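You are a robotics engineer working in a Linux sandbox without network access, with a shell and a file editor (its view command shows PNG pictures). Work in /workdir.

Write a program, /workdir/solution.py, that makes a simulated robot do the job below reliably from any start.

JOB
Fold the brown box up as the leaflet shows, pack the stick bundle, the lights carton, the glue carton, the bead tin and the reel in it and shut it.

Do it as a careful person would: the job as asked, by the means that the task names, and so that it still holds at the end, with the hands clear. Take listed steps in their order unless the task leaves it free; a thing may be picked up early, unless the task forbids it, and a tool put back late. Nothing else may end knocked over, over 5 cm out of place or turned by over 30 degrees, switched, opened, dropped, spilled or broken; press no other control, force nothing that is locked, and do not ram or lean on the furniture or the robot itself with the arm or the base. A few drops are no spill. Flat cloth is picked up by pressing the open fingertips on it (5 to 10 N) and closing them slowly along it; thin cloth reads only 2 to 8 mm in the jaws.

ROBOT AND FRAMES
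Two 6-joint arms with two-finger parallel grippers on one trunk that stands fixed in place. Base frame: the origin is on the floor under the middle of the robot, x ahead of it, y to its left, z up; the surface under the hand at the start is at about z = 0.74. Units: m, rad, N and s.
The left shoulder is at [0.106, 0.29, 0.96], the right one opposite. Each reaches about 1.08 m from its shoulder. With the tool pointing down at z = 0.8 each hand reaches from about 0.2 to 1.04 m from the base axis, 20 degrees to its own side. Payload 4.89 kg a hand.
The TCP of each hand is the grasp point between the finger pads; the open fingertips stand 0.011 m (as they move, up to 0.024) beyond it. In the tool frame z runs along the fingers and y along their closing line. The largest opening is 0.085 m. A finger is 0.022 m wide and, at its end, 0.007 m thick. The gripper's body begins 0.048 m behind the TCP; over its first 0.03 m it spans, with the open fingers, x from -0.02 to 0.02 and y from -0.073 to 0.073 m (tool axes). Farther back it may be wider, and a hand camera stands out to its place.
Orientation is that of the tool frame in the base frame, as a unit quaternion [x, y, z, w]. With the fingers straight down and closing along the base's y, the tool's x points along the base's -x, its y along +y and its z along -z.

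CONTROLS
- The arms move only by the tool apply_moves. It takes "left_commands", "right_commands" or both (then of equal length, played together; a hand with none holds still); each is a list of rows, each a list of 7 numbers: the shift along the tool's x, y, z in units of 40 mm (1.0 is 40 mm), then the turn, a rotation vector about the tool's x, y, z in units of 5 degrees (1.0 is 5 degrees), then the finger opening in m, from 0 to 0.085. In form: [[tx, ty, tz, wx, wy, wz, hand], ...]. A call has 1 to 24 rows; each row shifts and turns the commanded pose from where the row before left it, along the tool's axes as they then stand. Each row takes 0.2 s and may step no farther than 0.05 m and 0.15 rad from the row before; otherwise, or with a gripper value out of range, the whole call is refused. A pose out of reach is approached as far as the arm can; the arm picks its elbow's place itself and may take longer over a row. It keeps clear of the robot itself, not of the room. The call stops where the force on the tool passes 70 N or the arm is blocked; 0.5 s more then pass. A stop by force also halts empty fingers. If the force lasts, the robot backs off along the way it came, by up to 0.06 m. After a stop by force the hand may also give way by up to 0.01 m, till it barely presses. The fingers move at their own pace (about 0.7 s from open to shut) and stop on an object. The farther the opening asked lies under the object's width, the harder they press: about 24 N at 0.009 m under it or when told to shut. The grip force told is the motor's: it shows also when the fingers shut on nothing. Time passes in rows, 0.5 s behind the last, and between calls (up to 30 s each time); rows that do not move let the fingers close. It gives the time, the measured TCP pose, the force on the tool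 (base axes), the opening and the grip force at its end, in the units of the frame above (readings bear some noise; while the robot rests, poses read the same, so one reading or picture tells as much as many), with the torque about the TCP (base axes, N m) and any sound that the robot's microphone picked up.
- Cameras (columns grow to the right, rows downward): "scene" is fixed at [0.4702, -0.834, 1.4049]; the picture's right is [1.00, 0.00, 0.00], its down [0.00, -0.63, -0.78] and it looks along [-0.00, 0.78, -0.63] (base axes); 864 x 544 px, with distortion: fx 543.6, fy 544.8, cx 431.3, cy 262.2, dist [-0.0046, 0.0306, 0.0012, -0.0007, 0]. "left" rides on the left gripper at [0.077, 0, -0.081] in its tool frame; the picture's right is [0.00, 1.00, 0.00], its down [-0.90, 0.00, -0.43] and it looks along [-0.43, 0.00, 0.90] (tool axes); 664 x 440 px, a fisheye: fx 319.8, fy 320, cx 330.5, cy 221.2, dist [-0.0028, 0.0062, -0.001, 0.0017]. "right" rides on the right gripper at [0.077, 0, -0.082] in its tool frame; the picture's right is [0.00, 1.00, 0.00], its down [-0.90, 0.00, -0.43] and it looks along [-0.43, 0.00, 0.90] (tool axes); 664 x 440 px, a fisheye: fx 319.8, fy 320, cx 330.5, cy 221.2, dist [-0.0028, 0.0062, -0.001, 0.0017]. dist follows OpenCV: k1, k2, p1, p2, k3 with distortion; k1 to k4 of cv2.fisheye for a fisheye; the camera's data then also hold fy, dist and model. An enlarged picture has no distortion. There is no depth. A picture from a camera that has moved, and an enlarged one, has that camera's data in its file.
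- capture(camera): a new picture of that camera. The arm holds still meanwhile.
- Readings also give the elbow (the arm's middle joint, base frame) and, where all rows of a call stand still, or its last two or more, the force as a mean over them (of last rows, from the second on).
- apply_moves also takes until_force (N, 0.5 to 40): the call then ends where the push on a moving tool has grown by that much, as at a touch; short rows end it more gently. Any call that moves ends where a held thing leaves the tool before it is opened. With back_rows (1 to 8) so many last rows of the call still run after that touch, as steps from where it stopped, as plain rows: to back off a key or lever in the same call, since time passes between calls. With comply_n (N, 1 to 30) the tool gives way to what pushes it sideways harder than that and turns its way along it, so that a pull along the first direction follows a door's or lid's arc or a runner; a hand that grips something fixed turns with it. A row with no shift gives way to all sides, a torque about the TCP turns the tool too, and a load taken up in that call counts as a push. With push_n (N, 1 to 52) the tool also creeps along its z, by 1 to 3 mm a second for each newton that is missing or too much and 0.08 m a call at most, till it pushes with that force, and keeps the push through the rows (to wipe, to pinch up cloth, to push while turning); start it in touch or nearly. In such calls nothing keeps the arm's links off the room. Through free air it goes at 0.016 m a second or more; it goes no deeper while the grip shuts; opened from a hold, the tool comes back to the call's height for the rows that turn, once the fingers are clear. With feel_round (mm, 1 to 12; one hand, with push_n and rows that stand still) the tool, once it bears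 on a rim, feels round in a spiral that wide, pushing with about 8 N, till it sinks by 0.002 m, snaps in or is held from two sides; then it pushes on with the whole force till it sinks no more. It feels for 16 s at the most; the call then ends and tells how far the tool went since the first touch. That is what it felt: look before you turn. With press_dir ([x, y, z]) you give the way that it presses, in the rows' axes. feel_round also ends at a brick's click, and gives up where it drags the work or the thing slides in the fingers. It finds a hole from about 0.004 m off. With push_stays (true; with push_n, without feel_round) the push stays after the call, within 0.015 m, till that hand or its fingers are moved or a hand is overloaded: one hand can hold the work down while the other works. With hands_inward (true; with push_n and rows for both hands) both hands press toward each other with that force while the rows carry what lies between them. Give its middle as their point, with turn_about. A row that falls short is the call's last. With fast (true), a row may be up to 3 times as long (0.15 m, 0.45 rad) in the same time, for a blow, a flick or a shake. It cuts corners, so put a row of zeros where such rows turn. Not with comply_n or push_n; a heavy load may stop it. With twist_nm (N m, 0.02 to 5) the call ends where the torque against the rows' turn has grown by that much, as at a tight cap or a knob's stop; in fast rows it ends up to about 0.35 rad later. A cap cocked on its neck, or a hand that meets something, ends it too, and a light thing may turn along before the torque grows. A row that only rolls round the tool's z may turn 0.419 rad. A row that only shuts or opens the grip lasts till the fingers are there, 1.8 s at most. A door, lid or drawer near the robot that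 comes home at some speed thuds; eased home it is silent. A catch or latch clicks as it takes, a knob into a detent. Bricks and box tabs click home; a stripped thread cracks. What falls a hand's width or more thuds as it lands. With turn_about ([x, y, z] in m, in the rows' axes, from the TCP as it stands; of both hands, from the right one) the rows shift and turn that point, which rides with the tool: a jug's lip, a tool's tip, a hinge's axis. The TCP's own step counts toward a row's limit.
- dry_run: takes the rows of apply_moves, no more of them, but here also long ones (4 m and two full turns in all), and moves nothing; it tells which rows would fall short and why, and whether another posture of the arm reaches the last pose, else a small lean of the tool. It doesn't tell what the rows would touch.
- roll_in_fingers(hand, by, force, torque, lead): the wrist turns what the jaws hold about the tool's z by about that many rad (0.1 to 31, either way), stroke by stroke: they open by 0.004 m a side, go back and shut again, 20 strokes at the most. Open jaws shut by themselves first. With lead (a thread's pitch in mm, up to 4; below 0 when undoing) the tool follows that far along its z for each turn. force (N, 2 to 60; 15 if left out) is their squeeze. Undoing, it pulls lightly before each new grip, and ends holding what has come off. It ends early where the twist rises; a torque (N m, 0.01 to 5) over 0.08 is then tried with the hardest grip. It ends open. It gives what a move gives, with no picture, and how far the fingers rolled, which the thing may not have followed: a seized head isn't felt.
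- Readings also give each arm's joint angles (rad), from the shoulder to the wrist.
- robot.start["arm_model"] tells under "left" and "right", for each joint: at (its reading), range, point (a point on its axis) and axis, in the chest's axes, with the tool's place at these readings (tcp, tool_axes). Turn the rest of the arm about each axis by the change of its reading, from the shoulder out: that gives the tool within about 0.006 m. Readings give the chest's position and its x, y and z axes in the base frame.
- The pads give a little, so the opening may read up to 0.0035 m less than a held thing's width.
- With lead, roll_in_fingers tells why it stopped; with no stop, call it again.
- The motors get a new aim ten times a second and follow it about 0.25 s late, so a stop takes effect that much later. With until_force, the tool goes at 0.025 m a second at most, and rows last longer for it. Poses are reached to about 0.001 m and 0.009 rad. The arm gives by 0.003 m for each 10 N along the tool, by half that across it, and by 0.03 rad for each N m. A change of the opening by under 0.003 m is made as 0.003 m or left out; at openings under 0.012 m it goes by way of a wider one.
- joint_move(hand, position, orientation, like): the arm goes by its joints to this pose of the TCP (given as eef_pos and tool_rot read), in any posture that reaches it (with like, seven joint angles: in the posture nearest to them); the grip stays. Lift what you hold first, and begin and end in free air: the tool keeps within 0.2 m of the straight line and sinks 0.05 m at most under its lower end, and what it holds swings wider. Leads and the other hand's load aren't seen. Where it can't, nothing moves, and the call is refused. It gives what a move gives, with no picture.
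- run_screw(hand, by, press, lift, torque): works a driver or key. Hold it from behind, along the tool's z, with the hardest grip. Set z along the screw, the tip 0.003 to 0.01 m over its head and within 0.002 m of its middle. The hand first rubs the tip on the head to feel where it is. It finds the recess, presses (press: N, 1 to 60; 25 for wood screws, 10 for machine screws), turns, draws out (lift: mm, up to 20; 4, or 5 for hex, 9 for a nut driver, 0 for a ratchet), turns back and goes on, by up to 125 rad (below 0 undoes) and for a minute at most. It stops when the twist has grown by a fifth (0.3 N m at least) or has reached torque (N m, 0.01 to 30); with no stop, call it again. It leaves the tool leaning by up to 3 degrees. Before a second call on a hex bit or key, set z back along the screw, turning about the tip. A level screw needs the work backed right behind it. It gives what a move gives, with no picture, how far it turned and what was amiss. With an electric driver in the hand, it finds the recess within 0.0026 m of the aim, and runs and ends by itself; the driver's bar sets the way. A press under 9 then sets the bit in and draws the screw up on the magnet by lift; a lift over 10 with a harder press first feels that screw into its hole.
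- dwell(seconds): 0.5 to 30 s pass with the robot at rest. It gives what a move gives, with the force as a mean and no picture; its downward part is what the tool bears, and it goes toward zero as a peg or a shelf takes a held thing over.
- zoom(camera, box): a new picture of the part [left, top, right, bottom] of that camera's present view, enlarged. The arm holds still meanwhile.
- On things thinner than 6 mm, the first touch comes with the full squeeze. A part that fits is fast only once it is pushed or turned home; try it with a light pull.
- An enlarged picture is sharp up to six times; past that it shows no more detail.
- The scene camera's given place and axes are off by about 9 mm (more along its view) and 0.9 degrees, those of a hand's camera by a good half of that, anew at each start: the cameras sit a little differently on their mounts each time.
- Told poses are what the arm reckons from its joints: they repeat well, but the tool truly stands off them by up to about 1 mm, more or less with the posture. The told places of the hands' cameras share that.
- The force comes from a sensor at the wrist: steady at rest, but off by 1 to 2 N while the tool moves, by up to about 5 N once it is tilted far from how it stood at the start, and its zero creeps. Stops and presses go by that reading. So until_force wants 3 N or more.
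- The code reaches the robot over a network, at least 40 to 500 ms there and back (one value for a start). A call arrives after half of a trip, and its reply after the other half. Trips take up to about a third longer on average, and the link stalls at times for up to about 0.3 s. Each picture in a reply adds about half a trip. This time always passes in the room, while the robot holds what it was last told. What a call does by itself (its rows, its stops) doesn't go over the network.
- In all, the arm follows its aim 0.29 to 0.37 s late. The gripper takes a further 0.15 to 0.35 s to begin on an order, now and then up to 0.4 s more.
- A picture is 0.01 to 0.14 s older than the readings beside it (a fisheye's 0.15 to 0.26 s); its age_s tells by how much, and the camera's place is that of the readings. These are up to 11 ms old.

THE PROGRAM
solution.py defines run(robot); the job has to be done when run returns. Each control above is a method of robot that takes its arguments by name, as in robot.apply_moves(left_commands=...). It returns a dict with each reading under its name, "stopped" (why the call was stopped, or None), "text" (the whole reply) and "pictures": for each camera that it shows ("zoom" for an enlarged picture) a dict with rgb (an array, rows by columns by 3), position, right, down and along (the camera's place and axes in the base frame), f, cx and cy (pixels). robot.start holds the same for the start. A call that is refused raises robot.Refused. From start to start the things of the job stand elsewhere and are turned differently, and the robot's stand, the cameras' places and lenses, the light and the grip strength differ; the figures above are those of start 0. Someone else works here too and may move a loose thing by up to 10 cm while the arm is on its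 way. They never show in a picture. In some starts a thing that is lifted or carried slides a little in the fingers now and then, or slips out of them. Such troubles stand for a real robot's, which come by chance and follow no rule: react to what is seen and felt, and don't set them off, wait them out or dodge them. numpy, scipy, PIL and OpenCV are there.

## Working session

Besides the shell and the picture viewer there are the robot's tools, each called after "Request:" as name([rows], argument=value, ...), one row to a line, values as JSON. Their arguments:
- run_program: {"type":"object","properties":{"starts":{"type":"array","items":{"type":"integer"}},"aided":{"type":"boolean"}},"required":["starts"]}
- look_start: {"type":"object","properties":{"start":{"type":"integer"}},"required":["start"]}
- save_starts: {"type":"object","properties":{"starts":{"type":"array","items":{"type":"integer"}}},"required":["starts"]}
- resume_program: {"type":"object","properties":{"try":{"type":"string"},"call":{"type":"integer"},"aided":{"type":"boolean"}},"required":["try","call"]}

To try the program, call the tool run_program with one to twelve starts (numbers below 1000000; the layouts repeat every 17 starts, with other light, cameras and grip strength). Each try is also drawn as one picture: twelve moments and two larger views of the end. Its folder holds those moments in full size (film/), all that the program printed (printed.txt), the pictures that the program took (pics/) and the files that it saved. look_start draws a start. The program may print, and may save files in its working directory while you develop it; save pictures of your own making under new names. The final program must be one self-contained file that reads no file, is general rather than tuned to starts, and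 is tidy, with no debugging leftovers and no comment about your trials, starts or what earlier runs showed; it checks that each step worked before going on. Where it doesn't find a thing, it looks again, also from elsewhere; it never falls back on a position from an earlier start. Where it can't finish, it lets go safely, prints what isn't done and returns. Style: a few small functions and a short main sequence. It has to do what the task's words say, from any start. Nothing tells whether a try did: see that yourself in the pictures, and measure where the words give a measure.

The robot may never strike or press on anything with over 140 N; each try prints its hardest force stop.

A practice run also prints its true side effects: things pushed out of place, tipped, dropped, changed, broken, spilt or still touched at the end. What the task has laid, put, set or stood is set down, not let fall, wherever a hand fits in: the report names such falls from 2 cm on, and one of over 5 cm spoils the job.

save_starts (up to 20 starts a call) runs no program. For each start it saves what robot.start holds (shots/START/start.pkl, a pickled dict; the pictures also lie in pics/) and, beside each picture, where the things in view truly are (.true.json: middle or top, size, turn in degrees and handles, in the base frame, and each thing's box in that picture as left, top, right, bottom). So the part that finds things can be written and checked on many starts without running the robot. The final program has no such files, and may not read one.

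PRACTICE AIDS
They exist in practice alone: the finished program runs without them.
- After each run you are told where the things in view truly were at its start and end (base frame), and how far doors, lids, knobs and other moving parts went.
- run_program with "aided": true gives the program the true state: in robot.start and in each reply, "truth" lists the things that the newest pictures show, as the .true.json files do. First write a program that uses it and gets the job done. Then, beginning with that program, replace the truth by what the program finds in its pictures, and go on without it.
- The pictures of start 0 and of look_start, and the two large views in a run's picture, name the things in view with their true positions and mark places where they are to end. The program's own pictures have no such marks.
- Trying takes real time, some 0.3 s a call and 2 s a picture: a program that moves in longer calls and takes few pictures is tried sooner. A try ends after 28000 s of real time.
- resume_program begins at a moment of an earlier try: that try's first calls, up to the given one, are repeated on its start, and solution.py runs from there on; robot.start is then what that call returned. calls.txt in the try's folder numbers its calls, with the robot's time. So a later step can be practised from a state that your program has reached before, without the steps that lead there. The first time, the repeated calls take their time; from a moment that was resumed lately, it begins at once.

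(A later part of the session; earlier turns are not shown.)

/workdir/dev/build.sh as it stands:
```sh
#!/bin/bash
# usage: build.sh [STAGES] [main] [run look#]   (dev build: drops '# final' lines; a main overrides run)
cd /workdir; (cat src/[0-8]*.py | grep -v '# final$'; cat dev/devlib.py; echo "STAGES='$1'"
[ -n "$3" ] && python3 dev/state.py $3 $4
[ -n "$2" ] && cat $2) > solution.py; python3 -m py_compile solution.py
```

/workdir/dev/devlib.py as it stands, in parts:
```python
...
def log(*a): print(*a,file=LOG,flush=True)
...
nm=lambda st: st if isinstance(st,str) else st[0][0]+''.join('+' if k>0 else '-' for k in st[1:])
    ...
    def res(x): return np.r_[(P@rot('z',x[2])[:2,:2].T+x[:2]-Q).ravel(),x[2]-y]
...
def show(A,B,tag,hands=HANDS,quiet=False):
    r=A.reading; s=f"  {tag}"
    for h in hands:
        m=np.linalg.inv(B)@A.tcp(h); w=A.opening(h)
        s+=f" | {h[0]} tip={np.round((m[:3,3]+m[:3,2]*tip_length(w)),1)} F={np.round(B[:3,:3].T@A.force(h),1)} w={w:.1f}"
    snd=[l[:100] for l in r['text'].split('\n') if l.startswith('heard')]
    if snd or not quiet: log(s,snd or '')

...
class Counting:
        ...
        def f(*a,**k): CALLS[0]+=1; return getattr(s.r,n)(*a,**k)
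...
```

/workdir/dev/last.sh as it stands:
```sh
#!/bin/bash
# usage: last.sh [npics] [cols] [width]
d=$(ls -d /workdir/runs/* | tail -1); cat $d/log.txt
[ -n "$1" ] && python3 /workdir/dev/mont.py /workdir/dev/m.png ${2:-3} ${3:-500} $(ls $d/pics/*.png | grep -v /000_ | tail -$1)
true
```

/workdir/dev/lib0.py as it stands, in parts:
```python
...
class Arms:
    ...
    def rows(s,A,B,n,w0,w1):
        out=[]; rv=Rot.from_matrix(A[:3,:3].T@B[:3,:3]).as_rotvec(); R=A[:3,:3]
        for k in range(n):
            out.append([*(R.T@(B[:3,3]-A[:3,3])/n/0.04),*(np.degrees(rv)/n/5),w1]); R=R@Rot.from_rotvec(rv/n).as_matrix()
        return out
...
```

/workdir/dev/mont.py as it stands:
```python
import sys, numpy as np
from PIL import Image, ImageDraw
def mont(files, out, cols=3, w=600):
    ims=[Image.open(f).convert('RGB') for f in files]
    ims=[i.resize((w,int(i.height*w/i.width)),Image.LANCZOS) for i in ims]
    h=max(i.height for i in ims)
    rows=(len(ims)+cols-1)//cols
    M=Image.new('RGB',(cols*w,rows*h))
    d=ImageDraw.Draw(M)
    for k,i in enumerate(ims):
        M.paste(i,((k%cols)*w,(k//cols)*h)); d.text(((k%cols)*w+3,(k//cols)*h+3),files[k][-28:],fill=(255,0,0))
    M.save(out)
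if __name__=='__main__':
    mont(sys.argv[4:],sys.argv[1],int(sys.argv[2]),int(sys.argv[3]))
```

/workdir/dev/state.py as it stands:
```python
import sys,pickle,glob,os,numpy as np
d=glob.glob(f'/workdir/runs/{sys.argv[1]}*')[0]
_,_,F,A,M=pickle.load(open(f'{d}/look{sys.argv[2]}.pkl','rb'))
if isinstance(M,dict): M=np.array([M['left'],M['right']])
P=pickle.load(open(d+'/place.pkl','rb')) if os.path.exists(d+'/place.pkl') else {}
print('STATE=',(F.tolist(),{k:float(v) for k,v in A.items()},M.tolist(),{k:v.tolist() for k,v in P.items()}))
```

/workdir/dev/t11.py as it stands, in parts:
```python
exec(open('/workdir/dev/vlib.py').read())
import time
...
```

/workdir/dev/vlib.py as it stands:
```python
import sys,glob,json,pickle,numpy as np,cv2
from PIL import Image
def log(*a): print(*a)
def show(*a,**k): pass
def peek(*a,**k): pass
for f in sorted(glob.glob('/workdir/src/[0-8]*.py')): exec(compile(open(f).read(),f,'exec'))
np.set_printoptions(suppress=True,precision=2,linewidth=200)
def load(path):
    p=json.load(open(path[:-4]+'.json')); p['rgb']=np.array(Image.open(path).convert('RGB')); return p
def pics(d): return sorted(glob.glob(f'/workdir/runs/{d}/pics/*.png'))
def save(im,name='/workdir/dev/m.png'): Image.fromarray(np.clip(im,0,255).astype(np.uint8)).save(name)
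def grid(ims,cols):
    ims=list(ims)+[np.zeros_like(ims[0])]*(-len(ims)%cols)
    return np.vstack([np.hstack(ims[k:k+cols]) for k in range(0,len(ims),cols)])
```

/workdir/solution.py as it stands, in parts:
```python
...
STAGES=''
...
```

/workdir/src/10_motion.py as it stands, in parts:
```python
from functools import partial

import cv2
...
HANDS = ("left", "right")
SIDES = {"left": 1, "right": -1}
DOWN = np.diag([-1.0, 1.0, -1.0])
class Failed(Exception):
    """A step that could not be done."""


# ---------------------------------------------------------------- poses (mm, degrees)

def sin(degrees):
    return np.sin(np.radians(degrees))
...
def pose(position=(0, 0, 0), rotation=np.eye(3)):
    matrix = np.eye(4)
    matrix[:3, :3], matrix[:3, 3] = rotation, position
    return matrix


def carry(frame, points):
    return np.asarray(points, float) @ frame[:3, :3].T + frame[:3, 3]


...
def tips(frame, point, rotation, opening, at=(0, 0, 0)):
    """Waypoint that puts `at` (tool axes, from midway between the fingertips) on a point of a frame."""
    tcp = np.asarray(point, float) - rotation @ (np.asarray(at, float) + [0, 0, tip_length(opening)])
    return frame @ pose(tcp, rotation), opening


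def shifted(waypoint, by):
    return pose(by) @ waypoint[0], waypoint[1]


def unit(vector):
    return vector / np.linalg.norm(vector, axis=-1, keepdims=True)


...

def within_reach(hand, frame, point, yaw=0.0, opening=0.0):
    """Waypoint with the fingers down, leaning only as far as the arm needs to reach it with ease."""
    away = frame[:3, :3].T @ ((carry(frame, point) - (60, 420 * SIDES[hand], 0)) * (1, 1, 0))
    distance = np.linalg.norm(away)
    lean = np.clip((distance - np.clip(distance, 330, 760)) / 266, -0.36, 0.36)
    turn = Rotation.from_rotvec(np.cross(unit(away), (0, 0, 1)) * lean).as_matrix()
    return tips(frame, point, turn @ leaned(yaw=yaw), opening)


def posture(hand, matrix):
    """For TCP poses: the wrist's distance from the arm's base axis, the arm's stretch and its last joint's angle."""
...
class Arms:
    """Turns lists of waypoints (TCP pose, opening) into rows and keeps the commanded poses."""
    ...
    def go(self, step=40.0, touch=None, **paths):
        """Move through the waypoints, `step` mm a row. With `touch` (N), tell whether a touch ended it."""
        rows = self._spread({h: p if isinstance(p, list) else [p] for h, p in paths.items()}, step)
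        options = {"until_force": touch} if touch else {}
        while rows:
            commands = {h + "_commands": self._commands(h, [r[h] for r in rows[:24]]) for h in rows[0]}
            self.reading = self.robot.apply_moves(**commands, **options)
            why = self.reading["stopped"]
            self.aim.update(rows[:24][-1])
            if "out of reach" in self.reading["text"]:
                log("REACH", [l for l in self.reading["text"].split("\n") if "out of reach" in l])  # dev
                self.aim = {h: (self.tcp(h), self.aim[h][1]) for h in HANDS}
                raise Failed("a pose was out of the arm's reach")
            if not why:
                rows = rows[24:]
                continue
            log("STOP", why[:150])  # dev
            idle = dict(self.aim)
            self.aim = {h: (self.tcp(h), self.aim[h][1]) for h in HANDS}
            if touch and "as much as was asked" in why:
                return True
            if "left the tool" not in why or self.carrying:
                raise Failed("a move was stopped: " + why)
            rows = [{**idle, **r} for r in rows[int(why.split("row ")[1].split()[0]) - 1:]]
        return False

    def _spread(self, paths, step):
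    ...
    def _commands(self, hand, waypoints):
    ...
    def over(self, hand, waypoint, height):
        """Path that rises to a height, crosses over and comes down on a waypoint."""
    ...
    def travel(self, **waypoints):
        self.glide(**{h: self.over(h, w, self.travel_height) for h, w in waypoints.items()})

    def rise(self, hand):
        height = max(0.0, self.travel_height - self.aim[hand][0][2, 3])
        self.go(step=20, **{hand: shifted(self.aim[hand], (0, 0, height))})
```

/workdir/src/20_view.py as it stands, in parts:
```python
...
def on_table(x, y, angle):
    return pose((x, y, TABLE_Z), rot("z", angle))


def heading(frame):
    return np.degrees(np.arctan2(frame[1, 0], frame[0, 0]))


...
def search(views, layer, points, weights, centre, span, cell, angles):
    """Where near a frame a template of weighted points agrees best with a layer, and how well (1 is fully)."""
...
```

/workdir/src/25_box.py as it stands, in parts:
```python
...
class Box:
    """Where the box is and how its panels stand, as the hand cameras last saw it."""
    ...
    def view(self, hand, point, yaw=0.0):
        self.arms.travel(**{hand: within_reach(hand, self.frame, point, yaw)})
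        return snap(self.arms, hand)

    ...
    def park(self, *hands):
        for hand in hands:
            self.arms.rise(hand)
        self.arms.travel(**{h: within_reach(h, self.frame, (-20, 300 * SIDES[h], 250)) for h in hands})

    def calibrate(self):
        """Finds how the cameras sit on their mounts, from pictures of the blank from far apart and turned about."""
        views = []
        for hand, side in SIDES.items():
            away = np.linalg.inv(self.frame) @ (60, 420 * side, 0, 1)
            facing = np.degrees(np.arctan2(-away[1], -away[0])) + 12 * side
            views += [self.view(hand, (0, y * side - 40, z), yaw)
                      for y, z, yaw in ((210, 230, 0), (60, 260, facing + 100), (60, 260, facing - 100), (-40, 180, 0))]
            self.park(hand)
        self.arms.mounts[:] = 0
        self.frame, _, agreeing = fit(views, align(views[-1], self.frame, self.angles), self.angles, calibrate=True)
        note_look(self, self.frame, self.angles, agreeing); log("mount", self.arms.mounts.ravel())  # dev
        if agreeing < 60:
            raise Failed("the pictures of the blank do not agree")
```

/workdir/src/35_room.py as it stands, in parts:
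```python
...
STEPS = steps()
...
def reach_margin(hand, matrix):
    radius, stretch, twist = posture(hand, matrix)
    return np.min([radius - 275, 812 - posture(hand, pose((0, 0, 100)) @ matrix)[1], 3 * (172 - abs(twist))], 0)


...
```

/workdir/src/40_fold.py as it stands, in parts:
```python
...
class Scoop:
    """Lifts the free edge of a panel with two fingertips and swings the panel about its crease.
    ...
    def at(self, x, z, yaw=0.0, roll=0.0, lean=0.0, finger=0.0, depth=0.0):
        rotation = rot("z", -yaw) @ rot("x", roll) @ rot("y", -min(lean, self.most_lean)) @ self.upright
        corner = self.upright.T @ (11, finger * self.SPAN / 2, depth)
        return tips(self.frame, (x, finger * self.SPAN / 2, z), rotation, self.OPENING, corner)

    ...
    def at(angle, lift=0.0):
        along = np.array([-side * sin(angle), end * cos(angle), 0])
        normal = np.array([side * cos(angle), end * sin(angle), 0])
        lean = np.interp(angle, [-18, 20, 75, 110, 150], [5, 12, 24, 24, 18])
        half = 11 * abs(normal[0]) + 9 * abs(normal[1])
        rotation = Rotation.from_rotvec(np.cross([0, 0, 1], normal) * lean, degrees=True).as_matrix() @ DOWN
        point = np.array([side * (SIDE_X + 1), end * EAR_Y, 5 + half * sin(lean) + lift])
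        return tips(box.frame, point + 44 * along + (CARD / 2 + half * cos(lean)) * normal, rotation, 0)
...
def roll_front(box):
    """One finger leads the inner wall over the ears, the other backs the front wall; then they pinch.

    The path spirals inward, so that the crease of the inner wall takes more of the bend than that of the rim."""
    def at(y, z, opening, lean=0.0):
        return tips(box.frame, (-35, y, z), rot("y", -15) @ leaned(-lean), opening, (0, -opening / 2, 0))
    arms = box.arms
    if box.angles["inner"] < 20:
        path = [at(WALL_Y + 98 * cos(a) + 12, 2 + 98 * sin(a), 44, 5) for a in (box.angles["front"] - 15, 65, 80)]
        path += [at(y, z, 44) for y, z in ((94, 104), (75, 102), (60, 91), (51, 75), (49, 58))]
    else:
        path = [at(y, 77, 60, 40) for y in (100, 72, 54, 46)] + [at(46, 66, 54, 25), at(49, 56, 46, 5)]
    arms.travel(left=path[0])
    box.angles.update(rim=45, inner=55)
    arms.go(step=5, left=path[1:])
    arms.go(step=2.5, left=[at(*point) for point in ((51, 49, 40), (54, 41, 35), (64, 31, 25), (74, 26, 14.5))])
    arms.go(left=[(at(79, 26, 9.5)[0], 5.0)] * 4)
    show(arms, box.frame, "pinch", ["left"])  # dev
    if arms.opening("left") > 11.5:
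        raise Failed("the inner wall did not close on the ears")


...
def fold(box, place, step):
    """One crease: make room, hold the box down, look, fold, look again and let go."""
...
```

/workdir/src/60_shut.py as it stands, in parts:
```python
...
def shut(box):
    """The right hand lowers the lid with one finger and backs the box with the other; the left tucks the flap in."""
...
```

View /workdir/runs/043_start6/film/11_194s.png

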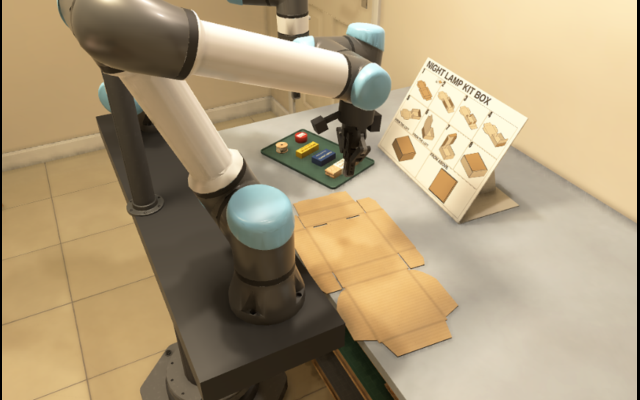

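```bash
cd /workdir && python3 - <<'E'
import re
p='src/10_motion.py'; s=open(p).read()
s=s.replace('from functools import partial\n','from contextlib import suppress\nfrom functools import partial\n')
s=s.replace('''    """A step that could not be done."""
''','''    """A step that could not be done."""


class OutOfReach(Failed):
    """A move that an arm could not follow."""
''')
s=s.replace('raise Failed("a pose was out of the arm\'s reach")','raise OutOfReach("a pose was out of the arm\'s reach")')
s=s.replace('''def within_reach(hand, frame, point, yaw=0.0, opening=0.0):''','''def from_base(hand, point):
    return (point - (60, 420 * SIDES[hand], 0)) * (1, 1, 0)


def within_reach(hand, frame, point, yaw=0.0, opening=0.0):''')
s=s.replace('((carry(frame, point) - (60, 420 * SIDES[hand], 0)) * (1, 1, 0))','from_base(hand, carry(frame, point))')
s=s.replace('''    def rise(self, hand):''','''    def hover(self, frame, yaw=0.0, **points):
        """Takes hands, fingers down, as near to points of a frame as the arms can get."""
        goals = {h: within_reach(h, frame, point, yaw) for h, point in points.items()}
        with suppress(OutOfReach):
            self.travel(**{h: shifted(goal, min(0, 790 - posture(h, goal[0])[1]) * unit(from_base(h, goal[0][:3, 3])))
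                           for h, goal in goals.items()})

    def rise(self, hand):''')
open(p,'w').write(s)
p='src/25_box.py'; s=open(p).read()
s=s.replace('self.arms.travel(**{hand: within_reach(hand, self.frame, point, yaw)})','self.arms.hover(self.frame, yaw, **{hand: point})')
s=s.replace('self.arms.travel(**{h: within_reach(h, self.frame, (-20, 300 * SIDES[h], 250)) for h in hands})','self.arms.hover(self.frame, **{h: (-20, 300 * SIDES[h], 250) for h in hands})')
s=s.replace('''            away = np.linalg.inv(self.frame) @ (60, 420 * side, 0, 1)
            facing = np.degrees(np.arctan2(-away[1], -away[0])) + 12 * side
''','''            x, y, _ = from_base(hand, self.frame[:3, 3])
            facing = np.degrees(np.arctan2(y, x)) - heading(self.frame) + 12 * side
''')
open(p,'w').write(s)
p='src/40_fold.py'; s=open(p).read()
s=s.replace('''((51, 49, 40), (54, 41, 35), (64, 31, 25), (74, 26, 14.5))])
    arms.go(left=[(at(79, 26, 9.5)[0], 5.0)] * 4)
    show(arms, box.frame, "pinch", ["left"])  # dev
    if arms.opening("left") > 11.5:
        raise Failed("the inner wall did not close on the ears")
''','''((51, 49, 40), (55, 42, 34), (65, 33, 24), (74, 29, 14.5))])
    for z in range(30, 47, 4):  # pulling up frees tabs that have dug into the bottom
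        arms.go(left=[(at(79, z, 9.5)[0], 5.0)] * 4)
        show(arms, box.frame, "pinch", ["left"])  # dev
        if arms.opening("left") < 11.5:
            return arms.go(left=(arms.tcp("left"), 5.0))
    raise Failed("the inner wall did not close on the ears")
''')
open(p,'w').write(s)
E
cat > dev/x9.py <<'E'
import time,re
class Rec(Arms):
    def __init__(s,aim): s.aim=dict(aim); s.rows=[]; s.travel_height=890.; s.carrying=False; s.reading={'text':'click','time_s':0}; s.n=0; s.mounts=np.zeros((2,6)); s.tag=''
    def tcp(s,h): return s.aim[h][0]
    def opening(s,h): return s.aim[h][1]
    def wait(s,t): pass
    def force(s,h): return np.array([0,0,100.]) if False else np.zeros(3)
    def go(s,step=40.,touch=None,**paths):
        import inspect
        tag='/'.join(f.function for f in inspect.stack(0)[1:6] if f.function not in('go','glide','travel','hover','record','run','swing','<module>'))
        for r in s._spread({h:p if isinstance(p,list) else [p] for h,p in paths.items()},40):
            s.aim.update(r); s.rows.append((dict(s.aim),tag))
        return False
def _measure(self,view,expected=()): self.angles.update(dict(expected)); return 0.
def _push(self):
    self.k=getattr(self,'k',-1)+1; return 13.*self.k
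def record(step,F):
    global snap,make_room,show,trace
    snap=lambda *a:None; make_room=lambda *a:None; show=trace=lambda *a,**k:None; Box.measure=_measure; Scoop.push=_push
    A=Rec({h:within_reach(h,F,(-20,300*SIDES[h],250)) for h in HANDS}); box=Box(A,F); order=list(STEPS)
    if order.index(step)>order.index('back'): A.travel_height=970; box.angles['back']=30
    A.hover(F,**{h:(-20,300*SIDES[h],250) for h in HANDS}); A.rows=[(dict(A.aim),'start')]
    if step=='finish': shut(box)
    else: fold(box,None,step)
    return A.rows
def dist(a,b,h): 
    return np.linalg.norm(a[h][0][:3,3]-b[h][0][:3,3]), Rotation.from_matrix(a[h][0][:3,:3].T@b[h][0][:3,:3]).magnitude()
def thin(rows,tol=9):
    P=np.array([np.concatenate([carry(r[h][0],[(0,0,0),(0,0,-240),(80,0,-80)]).ravel() for h in HANDS]) for r,_ in rows])
    def dp(i,j):
        if j-i<2: return []
        d=P[j]-P[i]; t=np.clip((P[i+1:j]-P[i])@d/(d@d+1e-9),0,1); e=abs(P[i+1:j]-P[i]-t[:,None]*d).max(1); k=i+1+e.argmax()
        return dp(i,k)+[k]+dp(k,j) if e.max()>tol else []
    return [rows[k] for k in [0]+dp(0,len(rows)-1)+[len(rows)-1]]
def dry(arms,rows):
    out=[]; k=0
    while k<len(rows):
        lead={h:arms.over(h,rows[k][0][h],1000)[:3] for h in HANDS}
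        seq=[({h:lead[h][i] for h in HANDS},'lead') for i in (1,2)]+[rows[k]]; k+=1
        tot=lambda s: np.max([np.sum([dist(a,b,h) for (a,_),(b,_) in zip([(arms.aim,'')]+s,s)],0)/(3900,12) for h in HANDS])
        while k<len(rows) and len(seq)<24 and tot(seq+[rows[k]])<1: seq.append(rows[k]); k+=1
        r=arms.robot.dry_run(**{h+'_commands':arms._commands(h,[s[h] for s,_ in seq]) for h in HANDS})
        for h in HANDS:
            t=r.get(h+' hand would fall short')
            if t: out.append((h,str(t),seq))
    return out
def run(robot):
    arms=Arms(robot); rng=np.random.default_rng(int(robot.start['pictures']['scene']['rgb'].sum())); res=[]
    arms.travel(**{h:(pose((430,280*SIDES[h],1100),DOWN),0.) for h in HANDS})
    for n in range(int(STAGES)):
        step=list(STEPS)[n%len(STEPS)]
        while True:
            F=on_table(rng.uniform(300,800),rng.uniform(-380,30),rng.uniform(-40,45))
            m=min(reach_margin(h,F@tips(np.eye(4),p,r,0)[0]) for h,p,r in STEPS[step])
            if m>3 and rng.random()<(1 if m<40 else 0.3): break
        bad=dry(arms,thin(record(step,F))); res.append((step,F,m,bad))
        log(nm(step),F[:2,3].round(),round(heading(F)),round(m),[(h,t[:300]) for h,t,_ in bad])
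    pickle.dump(res,open('res.pkl','wb'))
E
dev/build.sh 24 dev/x9.py
```

```text
(no output)
```

Request:
run_program(starts=[0], aided=true)

```text
start 0: the program ran to its end; ended at 20 s after 43 calls; force stops 0; side effects: none; picture: runs/046_start0/film.png
truly, at the start (base frame, m): brown box middle [0.443, -0.121, 0.741], turned 157.0 degrees; stick bundle middle [0.672, 0.264, 0.754], turned -102.0 degrees; brown box inside top [0.443, -0.123, 0.743], turned 157.0 degrees; lights carton middle [0.602, 0.279, 0.754], turned -102.0 degrees; glue carton middle [0.537, 0.292, 0.753], turned -102.0 degrees; bead tin middle [0.48, 0.347, 0.753], turned -102.0 degrees; reel middle [0.463, 0.265, 0.754], turned -102.0 degrees; green picking tray middle [0.574, 0.285, 0.745], turned -102.0 degrees; brown box left front ear middle [0.586, -0.06, 0.741], turned to -0.0 degrees (shut 90.0, open 0.0); brown box front wall middle [0.487, -0.018, 0.741], turned to -0.0 degrees (shut 90.0, open 0.0); brown box wall top middle [0.498, 0.009, 0.741], turned to -0.0 degrees (shut 90.0, open 0.0); brown box leaflet middle [0.786, -0.112, 0.873], turned -75.0 degrees; brown box inner wall middle [0.51, 0.035, 0.741], turned to -0.0 degrees (shut 90.0, open 0.0); brown box left side middle [0.542, -0.163, 0.741], turned to -0.0 degrees (shut 90.0, open 0.0); brown box right front ear middle [0.389, 0.024, 0.741], turned to -0.0 degrees (shut 90.0, open 0.0); brown box right side middle [0.345, -0.08, 0.741], turned to -0.0 degrees (shut 90.0, open 0.0)
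truly, at the end (base frame, m): brown box middle [0.443, -0.121, 0.741], turned 157.0 degrees; stick bundle middle [0.672, 0.264, 0.754], turned -102.0 degrees; brown box inside top [0.443, -0.123, 0.743], turned 157.0 degrees; lights carton middle [0.602, 0.279, 0.754], turned -102.0 degrees; glue carton middle [0.537, 0.292, 0.753], turned -102.0 degrees; bead tin middle [0.48, 0.347, 0.753], turned -102.0 degrees; reel middle [0.463, 0.265, 0.754], turned -102.0 degrees; brown box back wall middle [0.4, -0.225, 0.741], turned to -0.0 degrees (shut 90.0, open 0.0); brown box left back ear middle [0.498, -0.266, 0.741], turned to 0.0 degrees (shut 90.0, open 0.0); brown box lid middle [0.358, -0.323, 0.741], turned to -0.0 degrees (shut 90.0, open 0.0); brown box left lid wing middle [0.446, -0.364, 0.741], turned to 0.0 degrees (shut 90.0, open 0.0); green picking tray middle [0.574, 0.285, 0.745], turned -102.0 degrees; brown box right back ear middle [0.301, -0.183, 0.741], turned to 0.0 degrees (shut 90.0, open 0.0); brown box right lid wing middle [0.267, -0.289, 0.741], turned to 0.0 degrees (shut 90.0, open 0.0); brown box left side middle [0.542, -0.163, 0.741], turned to -0.0 degrees (shut 90.0, open 0.0); brown box lid flap middle [0.318, -0.418, 0.741], turned to 0.0 degrees (shut 90.0, open 0.0)
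truly, parts that move: brown box left front ear turns from 90 (shut) to 0 (open) degrees: -0 at the start, -0 to -0 on the way, -0 at the end; brown box front wall turns from 90 (shut) to 0 (open) degrees: -0 at the start, -0 to -0 on the way, -0 at the end; brown box wall top turns from 90 (shut) to 0 (open) degrees: -0 at the start, -0 to -0 on the way, -0 at the end; brown box inner wall turns from 90 (shut) to 0 (open) degrees: -0 at the start, -0 to -0 on the way, -0 at the end; brown box left side turns from 90 (shut) to 0 (open) degrees: -0 at the start, -0 to -0 on the way, -0 at the end; brown box right front ear turns from 90 (shut) to 0 (open) degrees: -0 at the start, -0 to -0 on the way, -0 at the end; brown box right side turns from 90 (shut) to 0 (open) degrees: -0 at the start, -0 to -0 on the way, -0 at the end; brown box back wall turns from 90 (shut) to 0 (open) degrees: -0 at the start, -0 to -0 on the way, -0 at the end
```

```bash
cd /workdir && dev/last.sh | cut -c1-420
```

```text
s+ [ 528. -108.] 35 194 []
s- [ 386. -148.] 18 36 []
e-+ [ 662. -370.] -8 94 [('left', 'row 15 (row 15: joint 3 at its end (1 is at the shoulder); short by 0.01 m and 0.07 rad; another posture of the arm reaches the last pose)')]
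e-- [ 503. -288.] 42 149 []
e+- [ 764. -306.] 24 15 []
e++ [431. -12.] -3 186 []
front [534. -73.] 6 249 []
back [597. -63.] 20 115 []
w+ [541.  10.] 23 157 []
w- [ 680. -127.] -29 35 []
flap [ 542. -244.] 35 13 []
finish [436. -66.] 43 82 []
s+ [ 604. -329.] 11 172 []
s- [ 605. -224.] 34 149 []
e-+ [ 799. -125.] 8 135 []
e-- [ 371. -188.] 41 16 []
e+- [305. -35.] -36 15 [('right', "row 11, 12, 13, 16, 17, 18, 19, 20 (row 11: the arm would meet the robot's body; short by 0.012 m and 0.087 rad; another posture of the arm reaches the last pose)")]
e++ [ 567. -150.] 6 136 []
front [ 425. -200.] -16 57 []
back [ 724. -170.] -29 40 []
w+ [ 476. -194.] 31 26 []
w- [576. -81.] 22 109 []
flap [527. -67.] -28 23 []
finish [ 307. -351.] -37 61 [('left', 'row 4, 5, 6 (row 4: the arm would meet the other arm; short by 0.137 m and 0.017 rad; another posture of the arm reaches the last pose)'), ('right', "row 13, 14, 15, 16, 17, 18, 19, 20, 21, 22, 23, 24 (row 13: the arm would meet the robot's body; short by 0.089 m and 0.0 rad; no clear posture reaches the last pose from here; it does with the tool turned by [-0.105, 0.489, 0.192]
```

```bash
cd /workdir && dev/build.sh 600 dev/x9.py; nproc
```

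```text
2
```

Request:
run_program(starts=[0,1,2])

```text
start 0: the program ran to its end; ended at 411 s after 1028 calls; force stops 0; side effects: none; picture: runs/047_start0/film.png
truly, at the start (base frame, m): brown box middle [0.443, -0.121, 0.741], turned 157.0 degrees; stick bundle middle [0.672, 0.264, 0.754], turned -102.0 degrees; brown box inside top [0.443, -0.123, 0.743], turned 157.0 degrees; lights carton middle [0.602, 0.279, 0.754], turned -102.0 degrees; glue carton middle [0.537, 0.292, 0.753], turned -102.0 degrees; bead tin middle [0.48, 0.347, 0.753], turned -102.0 degrees; reel middle [0.463, 0.265, 0.754], turned -102.0 degrees; green picking tray middle [0.574, 0.285, 0.745], turned -102.0 degrees; brown box left front ear middle [0.586, -0.06, 0.741], turned to -0.0 degrees (shut 90.0, open 0.0); brown box front wall middle [0.487, -0.018, 0.741], turned to -0.0 degrees (shut 90.0, open 0.0); brown box wall top middle [0.498, 0.009, 0.741], turned to -0.0 degrees (shut 90.0, open 0.0); brown box leaflet middle [0.786, -0.112, 0.873], turned -75.0 degrees; brown box inner wall middle [0.51, 0.035, 0.741], turned to -0.0 degrees (shut 90.0, open 0.0); brown box left side middle [0.542, -0.163, 0.741], turned to -0.0 degrees (shut 90.0, open 0.0); brown box right front ear middle [0.389, 0.024, 0.741], turned to -0.0 degrees (shut 90.0, open 0.0); brown box right side middle [0.345, -0.08, 0.741], turned to -0.0 degrees (shut 90.0, open 0.0)
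truly, at the end (base frame, m): brown box middle [0.443, -0.121, 0.741], turned 157.0 degrees; stick bundle middle [0.672, 0.264, 0.754], turned -102.0 degrees; brown box inside top [0.443, -0.123, 0.743], turned 157.0 degrees; lights carton middle [0.602, 0.279, 0.754], turned -102.0 degrees; glue carton middle [0.537, 0.292, 0.753], turned -102.0 degrees; bead tin middle [0.48, 0.347, 0.753], turned -102.0 degrees; reel middle [0.463, 0.265, 0.754], turned -102.0 degrees; brown box back wall middle [0.4, -0.225, 0.741], turned to -0.0 degrees (shut 90.0, open 0.0); brown box left back ear middle [0.498, -0.266, 0.741], turned to 0.0 degrees (shut 90.0, open 0.0); brown box lid middle [0.358, -0.323, 0.741], turned to -0.0 degrees (shut 90.0, open 0.0); brown box left lid wing middle [0.446, -0.364, 0.741], turned to 0.0 degrees (shut 90.0, open 0.0); green picking tray middle [0.574, 0.285, 0.745], turned -102.0 degrees; brown box right back ear middle [0.301, -0.183, 0.741], turned to 0.0 degrees (shut 90.0, open 0.0); brown box right lid wing middle [0.267, -0.289, 0.741], turned to 0.0 degrees (shut 90.0, open 0.0); brown box left side middle [0.542, -0.163, 0.741], turned to -0.0 degrees (shut 90.0, open 0.0); brown box lid flap middle [0.318, -0.418, 0.741], turned to 0.0 degrees (shut 90.0, open 0.0)
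truly, parts that move: brown box left front ear turns from 90 (shut) to 0 (open) degrees: -0 at the start, -0 to -0 on the way, -0 at the end; brown box front wall turns from 90 (shut) to 0 (open) degrees: -0 at the start, -0 to -0 on the way, -0 at the end; brown box wall top turns from 90 (shut) to 0 (open) degrees: -0 at the start, -0 to -0 on the way, -0 at the end; brown box inner wall turns from 90 (shut) to 0 (open) degrees: -0 at the start, -0 to -0 on the way, -0 at the end; brown box left side turns from 90 (shut) to 0 (open) degrees: -0 at the start, -0 to -0 on the way, -0 at the end; brown box right front ear turns from 90 (shut) to 0 (open) degrees: -0 at the start, -0 to -0 on the way, -0 at the end; brown box right side turns from 90 (shut) to 0 (open) degrees: -0 at the start, -0 to -0 on the way, -0 at the end; brown box back wall turns from 90 (shut) to 0 (open) degrees: -0 at the start, -0 to -0 on the way, -0 at the end

start 1: the program ran to its end; ended at 415 s after 1020 calls; force stops 0; side effects: none; picture: runs/047_start1/film.png
truly, at the start (base frame, m): brown box middle [0.407, -0.21, 0.741], turned 165.0 degrees; stick bundle middle [0.338, 0.198, 0.754], turned 120.0 degrees; brown box inside top [0.407, -0.212, 0.743], turned 165.0 degrees; lights carton middle [0.401, 0.234, 0.754], turned 120.0 degrees; glue carton middle [0.458, 0.267, 0.753], turned 120.0 degrees; bead tin middle [0.537, 0.264, 0.753], turned 120.0 degrees; reel middle [0.495, 0.337, 0.754], turned 120.0 degrees; brown box leaflet middle [0.726, -0.197, 0.873], turned -94.0 degrees; brown box left front ear middle [0.539, -0.129, 0.741], turned to -0.0 degrees (shut 90.0, open 0.0); brown box left side middle [0.511, -0.238, 0.741], turned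 to -0.0 degrees (shut 90.0, open 0.0); brown box front wall middle [0.436, -0.102, 0.741], turned to -0.0 degrees (shut 90.0, open 0.0); brown box wall top middle [0.443, -0.074, 0.741], turned to -0.0 degrees (shut 90.0, open 0.0); brown box inner wall middle [0.451, -0.046, 0.741], turned to -0.0 degrees (shut 90.0, open 0.0); brown box left back ear middle [0.481, -0.346, 0.741], turned to 0.0 degrees (shut 90.0, open 0.0); brown box right front ear middle [0.333, -0.074, 0.741], turned to -0.0 degrees (shut 90.0, open 0.0); brown box back wall middle [0.378, -0.319, 0.741], turned to -0.0 degrees (shut 90.0, open 0.0)
truly, at the end (base frame, m): brown box middle [0.407, -0.21, 0.741], turned 165.0 degrees; stick bundle middle [0.338, 0.198, 0.754], turned 120.0 degrees; brown box inside top [0.407, -0.212, 0.743], turned 165.0 degrees; lights carton middle [0.401, 0.234, 0.754], turned 120.0 degrees; glue carton middle [0.458, 0.267, 0.753], turned 120.0 degrees; bead tin middle [0.537, 0.264, 0.753], turned 120.0 degrees; reel middle [0.495, 0.337, 0.754], turned 120.0 degrees; green picking tray middle [0.425, 0.248, 0.745], turned 120.0 degrees; brown box back wall middle [0.378, -0.319, 0.741], turned to -0.0 degrees (shut 90.0, open 0.0); brown box left back ear middle [0.481, -0.346, 0.741], turned to 0.0 degrees (shut 90.0, open 0.0); brown box left side middle [0.511, -0.238, 0.741], turned to -0.0 degrees (shut 90.0, open 0.0); brown box right back ear middle [0.275, -0.291, 0.741], turned to 0.0 degrees (shut 90.0, open 0.0); brown box right side middle [0.303, -0.183, 0.741], turned to -0.0 degrees (shut 90.0, open 0.0); brown box lid middle [0.35, -0.422, 0.741], turned to 0.0 degrees (shut 90.0, open 0.0); brown box left lid wing middle [0.443, -0.45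, 0.741], turned to 0.0 degrees (shut 90.0, open 0.0); brown box front wall middle [0.436, -0.102, 0.741], turned to -0.0 degrees (shut 90.0, open 0.0)
truly, parts that move: brown box left front ear turns from 90 (shut) to 0 (open) degrees: -0 at the start, -0 to -0 on the way, -0 at the end; brown box left side turns from 90 (shut) to 0 (open) degrees: -0 at the start, -0 to -0 on the way, -0 at the end; brown box front wall turns from 90 (shut) to 0 (open) degrees: -0 at the start, -0 to -0 on the way, -0 at the end; brown box wall top turns from 90 (shut) to 0 (open) degrees: -0 at the start, -0 to -0 on the way, -0 at the end; brown box inner wall turns from 90 (shut) to 0 (open) degrees: -0 at the start, -0 to -0 on the way, -0 at the end; brown box left back ear turns from 90 (shut) to 0 (open) degrees: 0 at the start, 0 to 0 on the way, 0 at the end; brown box right front ear turns from 90 (shut) to 0 (open) degrees: -0 at the start, -0 to -0 on the way, -0 at the end; brown box back wall turns from 90 (shut) to 0 (open) degrees: -0 at the start, -0 to -0 on the way, -0 at the end

start 2: the program ran to its end; ended at 274 s after 1014 calls; force stops 0; side effects: none; picture: runs/047_start2/film.png
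truly, at the start (base frame, m): brown box middle [0.466, -0.19, 0.741], turned 164.0 degrees; stick bundle middle [0.431, 0.213, 0.754], turned 69.0 degrees; brown box inside top [0.465, -0.191, 0.743], turned 164.0 degrees; lights carton middle [0.498, 0.187, 0.754], turned 69.0 degrees; glue carton middle [0.559, 0.163, 0.753], turned 69.0 degrees; bead tin middle [0.606, 0.1, 0.753], turned 69.0 degrees; reel middle [0.637, 0.178, 0.754], turned 69.0 degrees; brown box leaflet middle [0.776, -0.243, 0.873], turned -98.0 degrees; brown box left side middle [0.569, -0.219, 0.741], turned to -0.0 degrees (shut 90.0, open 0.0); green picking tray middle [0.524, 0.177, 0.745], turned 69.0 degrees; brown box left back ear middle [0.538, -0.327, 0.741], turned to 0.0 degrees (shut 90.0, open 0.0); brown box left front ear middle [0.6, -0.111, 0.741], turned to -0.0 degrees (shut 90.0, open 0.0); brown box back wall middle [0.435, -0.297, 0.741], turned to -0.0 degrees (shut 90.0, open 0.0); brown box front wall middle [0.497, -0.082, 0.741], turned to -0.0 degrees (shut 90.0, open 0.0); brown box wall top middle [0.505, -0.054, 0.741], turned to -0.0 degrees (shut 90.0, open 0.0); brown box inner wall middle [0.513, -0.027, 0.741], turned to -0.0 degrees (shut 90.0, open 0.0)
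truly, at the end (base frame, m): brown box middle [0.466, -0.19, 0.741], turned 164.0 degrees; stick bundle middle [0.431, 0.213, 0.754], turned 69.0 degrees; brown box inside top [0.465, -0.191, 0.743], turned 164.0 degrees; lights carton middle [0.498, 0.187, 0.754], turned 69.0 degrees; glue carton middle [0.559, 0.163, 0.753], turned 69.0 degrees; bead tin middle [0.606, 0.1, 0.753], turned 69.0 degrees; reel middle [0.637, 0.178, 0.754], turned 69.0 degrees; brown box back wall middle [0.435, -0.297, 0.741], turned to -0.0 degrees (shut 90.0, open 0.0); brown box right back ear middle [0.332, -0.267, 0.741], turned to 0.0 degrees (shut 90.0, open 0.0); brown box left back ear middle [0.538, -0.327, 0.741], turned to 0.0 degrees (shut 90.0, open 0.0); brown box lid middle [0.405, -0.4, 0.741], turned to 0.0 degrees (shut 90.0, open 0.0); brown box right side middle [0.363, -0.16, 0.741], turned to -0.0 degrees (shut 90.0, open 0.0); green picking tray middle [0.524, 0.177, 0.745], turned 69.0 degrees; brown box left side middle [0.569, -0.219, 0.741], turned to -0.0 degrees (shut 90.0, open 0.0); brown box right lid wing middle [0.311, -0.377, 0.741], turned to 0.0 degrees (shut 90.0, open 0.0); brown box left lid wing middle [0.497, -0.43, 0.741], turned to 0.0 degrees (shut 90.0, open 0.0)
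truly, parts that move: brown box left side turns from 90 (shut) to 0 (open) degrees: -0 at the start, -0 to -0 on the way, -0 at the end; brown box left back ear turns from 90 (shut) to 0 (open) degrees: 0 at the start, 0 to 0 on the way, 0 at the end; brown box left front ear turns from 90 (shut) to 0 (open) degrees: -0 at the start, -0 to -0 on the way, -0 at the end; brown box back wall turns from 90 (shut) to 0 (open) degrees: -0 at the start, -0 to -0 on the way, -0 at the end; brown box front wall turns from 90 (shut) to 0 (open) degrees: -0 at the start, -0 to -0 on the way, -0 at the end; brown box wall top turns from 90 (shut) to 0 (open) degrees: -0 at the start, -0 to -0 on the way, -0 at the end; brown box inner wall turns from 90 (shut) to 0 (open) degrees: -0 at the start, -0 to -0 on the way, -0 at the end; brown box right back ear turns from 90 (shut) to 0 (open) degrees: 0 at the start, 0 to 0 on the way, 0 at the end
```

```bash
cd /workdir; cat > dev/t15.py <<'E'
exec(open('/workdir/dev/vlib.py').read())
import re,collections
R=sum((pickle.load(open(f,'rb')) for f in glob.glob(f'/workdir/runs/{sys.argv[1]}*/res.pkl')),[])
nm=lambda st: st if isinstance(st,str) else st[0][0]+''.join('+' if k>0 else '-' for k in st[1:])
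C=collections.defaultdict(list); N=collections.Counter()
for step,F,m,bad in R:
    N[nm(step)]+=1; seen=set()
    for h,t,seq in bad:
        rows=[int(x) for x in re.findall(r'\d+',t.split('(')[0])]; why=re.search(r'\(row \d+: ([^;]*);',t).group(1).replace('the arm would meet ','')[:18]
        for k in rows[:1]:
            W,tag=seq[k-1]; r,s,tw=posture(h,W[h][0]); key=(nm(step),h[0],why,tag)
            if key not in seen: C[key].append((round(F[0,3]),round(F[1,3]),round(heading(F)),round(m),round(r),round(s),round(tw)))
            seen.add(key)
print(N)
for k in sorted(C): v=sorted(C[k],key=lambda a:-a[3]); print(k,len(v),' '.join(str(x).replace(' ','') for x in v[:3]))
E
python3 dev/t15.py 047
```

```text
Counter({'s+': 150, 's-': 150, 'e-+': 150, 'e--': 150, 'e+-': 150, 'e++': 150, 'front': 150, 'back': 150, 'w+': 150, 'w-': 150, 'flap': 150, 'finish': 150})
('back', 'l', 'joint 3 at its end', 'lead') 8 (573,-354,-33,22,889,822,-82) (765,-165,-23,22,889,823,-89) (575,-354,-33,21,891,824,-82)
('back', 'l', 'the other arm', 'lead') 1 (305,-376,16,7,717,653,-11)
('back', 'l', 'the other arm', 'park/fold') 1 (401,-377,44,5,689,631,63)
('back', 'l', 'the other arm', 'press_down/fold') 5 (334,-334,29,14,688,594,0) (388,-375,36,11,668,595,53) (305,-376,16,7,624,553,34)
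('back', 'l', 'the other arm', 'raise_back/fold') 1 (302,-300,19,17,643,535,-11)
('back', 'l', 'the other arm', 'view/look') 2 (334,-334,29,14,688,581,0) (351,-377,36,5,737,631,7)
('back', 'r', 'joint 3 at its end', 'lead') 1 (677,-83,33,6,872,822,139)
('back', 'r', 'the other arm', 'view/look') 6 (302,-300,19,17,509,484,166) (334,-334,29,14,597,562,167) (388,-375,36,11,370,340,62)
('e++', 'l', 'the other arm', 'view/look') 2 (387,-353,44,44,760,689,104) (308,-360,18,17,734,665,81)
('e++', 'r', "the robot's body", 'press_down/fold') 1 (414,-314,-36,6,281,148,81)
('e+-', 'l', 'the other arm', 'press_down/fold') 2 (323,-318,36,176,594,525,56) (386,-374,42,169,674,601,61)
('e+-', 'r', 'the other arm', 'view/look') 2 (323,-318,36,176,330,316,55) (386,-374,42,169,376,345,66)
('e+-', 'r', "the robot's body", 'fold_ear/fold') 21 (433,-311,-32,114,277,145,2) (374,-234,-15,104,263,129,10) (301,-334,3,100,259,136,56)
('e-+', 'l', 'joint 3 at its end', 'fold_ear/fold') 13 (662,-370,-8,94,948,841,31) (780,-131,-40,91,936,834,-24) (750,-306,-11,85,971,866,20)
('e-+', 'l', 'the other arm', 'fold_ear/fold') 4 (393,-301,40,74,742,654,107) (382,-313,39,69,749,661,107) (354,-346,0,23,677,589,65)
('e-+', 'l', 'the other arm', 'view/look') 2 (334,-372,11,33,752,683,72) (305,-340,17,8,713,645,79)
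('e-+', 'l', "the robot's body", 'fold_ear/fold') 3 (319,-209,22,45,581,468,89) (309,-177,12,25,528,416,77) (307,-13,-2,12,279,149,27)
('e-+', 'r', 'the other arm', 'rise/park/fold') 1 (382,-313,39,69,400,338,149)
('e--', 'l', 'joint 3 at its end', 'lead') 1 (765,-308,26,15,896,824,-27)
('e--', 'l', 'the other arm', 'press_down/fold') 1 (404,-379,40,72,681,607,58)
('e--', 'r', 'the other arm', 'view/look') 1 (404,-379,40,72,393,358,65)
('e--', 'r', "the robot's body", 'fold_ear/fold') 8 (332,9,-31,72,420,305,-89) (426,-86,-30,21,276,148,-45) (300,-43,-32,17,365,249,-90)
('finish', 'l', 'the other arm', 'park/shut') 1 (351,-373,41,6,671,618,62)
('finish', 'l', 'the other arm', 'shut/_run_code') 4 (334,-338,-34,64,752,647,-70) (307,-351,-37,61,758,652,-71) (307,-365,12,24,726,620,-17)
('finish', 'l', 'the other arm', 'view/look') 7 (334,-338,-34,64,760,721,23) (307,-351,-37,61,760,720,21) (325,-353,1,32,757,719,61)
('finish', 'l', "the robot's body", 'shut/_run_code') 2 (328,-28,12,14,275,146,-60) (322,-17,8,14,277,146,-70)
('finish', 'r', 'the other arm', 'park/shut') 1 (351,-373,41,6,489,474,77)
('finish', 'r', 'the other arm', 'shut/_run_code') 2 (307,-365,12,24,344,292,69) (309,-369,24,20,339,241,69)
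('finish', 'r', 'the other arm', 'view/look') 2 (309,-369,24,20,330,379,64) (351,-373,41,6,389,413,72)
('finish', 'r', "the robot's body", 'lead') 2 (334,-338,-34,64,187,281,35) (307,-351,-37,61,156,289,52)
('finish', 'r', "the robot's body", 'shut') 1 (397,-267,-33,25,273,306,75)
('finish', 'r', "the robot's body", 'shut/_run_code') 11 (321,-209,-6,105,243,226,52) (334,-338,-34,64,238,226,77) (376,-324,-33,62,249,229,67)
('flap', 'l', 'joint 3 at its end', 'lead') 6 (599,-212,11,14,896,823,-33) (770,-48,9,11,902,828,-50) (642,-196,0,10,902,828,-46)
('flap', 'l', 'the other arm', 'fold') 6 (331,-320,-3,52,774,676,-31) (304,-308,35,27,630,572,56) (362,-344,42,17,691,630,62)
('flap', 'l', 'the other arm', 'fold/_run_code') 2 (331,-320,-3,52,839,737,-28) (345,-343,-26,5,854,749,-49)
('flap', 'l', 'the other arm', 'level_base/fold') 4 (307,-304,31,31,640,534,3) (304,-308,35,27,645,539,7) (325,-358,31,14,696,591,4)
('flap', 'r', 'joint 3 at its end', 'lift_edge/overfold/fold') 1 (760,23,30,19,929,823,127)
('flap', 'r', 'the other arm', 'lead') 1 (345,-343,-26,5,324,370,51)
('flap', 'r', 'the other arm', 'lift_edge/overfold/fold') 2 (362,-344,42,17,595,483,156) (312,-362,39,10,544,431,159)
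('flap', 'r', 'the other arm', 'view/look') 4 (331,-320,-3,52,333,377,64) (304,-308,35,27,455,461,73) (325,-358,31,14,483,482,75)
('flap', 'r', "the robot's body", 'overfold/fold') 1 (341,-220,-7,9,265,150,137)
('front', 'l', 'joint 3 at its end', 'raise_front/fold_front/fold') 3 (780,-365,15,27,934,833,-38) (779,-359,12,23,935,835,-43) (677,-366,-18,11,924,823,-71)
('front', 'l', 'joint 3 at its end', 'roll_front/fold_front/fold') 2 (780,-365,15,27,933,833,57) (779,-359,12,23,925,825,52)
('front', 'l', 'the other arm', 'lead') 1 (326,-284,38,63,626,580,109)
('front', 'l', 'the other arm', 'roll_front/fold_front/fold') 4 (372,-340,16,85,720,622,80) (399,-339,33,62,646,555,98) (331,-373,4,25,703,604,69)
('front', 'l', 'the other arm', 'view/look') 3 (326,-284,38,63,676,610,99) (331,-373,4,25,754,684,63) (326,-376,-2,7,756,686,57)
('front', 'l', "the robot's body", 'lift_edge/raise_front/fold_front/fold') 7 (347,-152,42,117,397,278,21) (477,13,31,107,275,145,-44) (366,22,8,58,235,96,-76)
('front', 'l', "the robot's body", 'raise_front/fold_front/fold') 1 (378,-70,34,98,272,145,-26)
('front', 'l', "the robot's body", 'roll_front/fold_front/fold') 1 (366,22,8,58,261,146,25)
('front', 'r', 'joint 3 at its end', 'lock_front/fold_front/fold') 1 (765,-40,32,84,901,823,108)
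('front', 'r', 'the other arm', 'lock_front/fold_front/fold') 3 (627,-336,39,73,647,544,127) (331,-373,4,25,300,212,145) (326,-376,-2,7,282,194,143)
('front', 'r', 'the other arm', 'park/fold_front') 1 (372,-340,16,85,407,383,101)
('front', 'r', 'the other arm', 'roll_front/fold_front/fold') 2 (326,-284,38,63,361,250,151) (399,-339,33,62,425,318,151)
('front', 'r', "the robot's body", 'press_down/fold') 1 (386,-203,-19,10,285,151,83)
('front', 'r', "the robot's body", 'roll_front/fold_front/fold') 1 (386,-203,-19,10,285,151,83)
('s+', 'l', 'the other arm', 'press_down/fold') 1 (329,-331,31,153,579,505,54)
('s+', 'r', 'joint 3 at its end', 'lift_edge/overfold/fold') 3 (774,-76,-39,12,928,822,-42) (715,26,-27,5,933,826,-38) (765,-22,-40,4,942,835,-59)
('s+', 'r', 'the other arm', 'view/look') 1 (329,-331,31,153,330,317,53)
('s-', 'r', "the robot's body", 'lift_edge/overfold/fold') 14 (302,-32,-10,145,460,343,-74) (328,-5,-1,120,467,352,-64) (302,-38,4,108,417,298,-59)
('w+', 'l', 'joint 3 at its end', 'level_base/fold') 15 (797,-95,-33,128,898,827,-99) (694,-216,-37,112,894,822,-93) (612,-301,-36,73,899,826,-84)
('w+', 'l', 'the other arm', 'fold') 21 (321,-151,7,153,624,547,73) (326,-208,-4,114,656,579,65) (322,-220,-7,100,660,584,63)
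('w+', 'l', 'the other arm', 'fold/_run_code') 8 (384,-158,-7,158,699,601,60) (366,-143,11,156,754,654,76) (396,-181,-18,119,689,593,50)
('w+', 'l', 'the other arm', 'lead') 8 (321,-151,7,153,624,557,73) (326,-208,-4,114,656,589,65) (322,-220,-7,100,660,593,63)
('w+', 'l', 'the other arm', 'level_base/fold') 3 (432,-341,-23,47,767,690,44) (328,-176,-21,36,583,509,47) (414,-348,-12,9,793,715,56)
('w+', 'l', "the robot's body", 'fold/_run_code') 5 (311,13,-12,106,524,425,56) (373,-12,-25,89,516,419,41) (350,-51,-29,35,535,438,41)
('w+', 'r', 'joint 3 at its end', 'lift_edge/overfold/fold') 3 (636,-48,44,18,893,822,29) (667,-66,38,13,897,826,26) (661,-14,37,4,907,836,22)
('w+', 'r', 'the other arm', 'lead') 6 (326,-208,-4,114,328,373,40) (338,-270,-12,99,328,373,47) (392,-302,-12,59,330,365,46)
('w+', 'r', 'the other arm', 'lift_edge/overfold/fold') 9 (326,-208,-4,114,390,367,17) (367,-171,-13,112,388,365,5) (322,-220,-7,100,376,356,18)
('w+', 'r', 'the other arm', 'view/look') 22 (384,-158,-7,158,330,386,30) (366,-143,11,156,364,396,41) (321,-151,7,153,330,384,42)
('w+', 'r', "the robot's body", 'overfold/fold') 3 (350,-51,-29,35,263,140,-30) (354,-15,-38,17,269,146,-51) (364,-118,-36,6,248,134,-16)
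('w-', 'l', 'joint 3 at its end', 'lead') 1 (796,-5,-17,11,897,826,-82)
('w-', 'l', 'the other arm', 'fold') 2 (305,-365,32,21,676,615,53) (316,-371,28,9,679,619,48)
('w-', 'l', 'the other arm', 'level_base/fold') 3 (308,-304,38,39,645,539,11) (305,-365,32,21,699,594,6) (316,-371,28,9,705,600,1)
('w-', 'r', 'the other arm', 'lift_edge/overfold/fold') 2 (305,-365,32,21,323,318,93) (316,-371,28,9,322,317,91)
('w-', 'r', "the robot's body", 'lift_edge/overfold/fold') 16 (554,-135,-40,41,274,144,-35) (458,-15,-24,38,271,142,-34) (364,-21,-36,29,305,180,-93)
```

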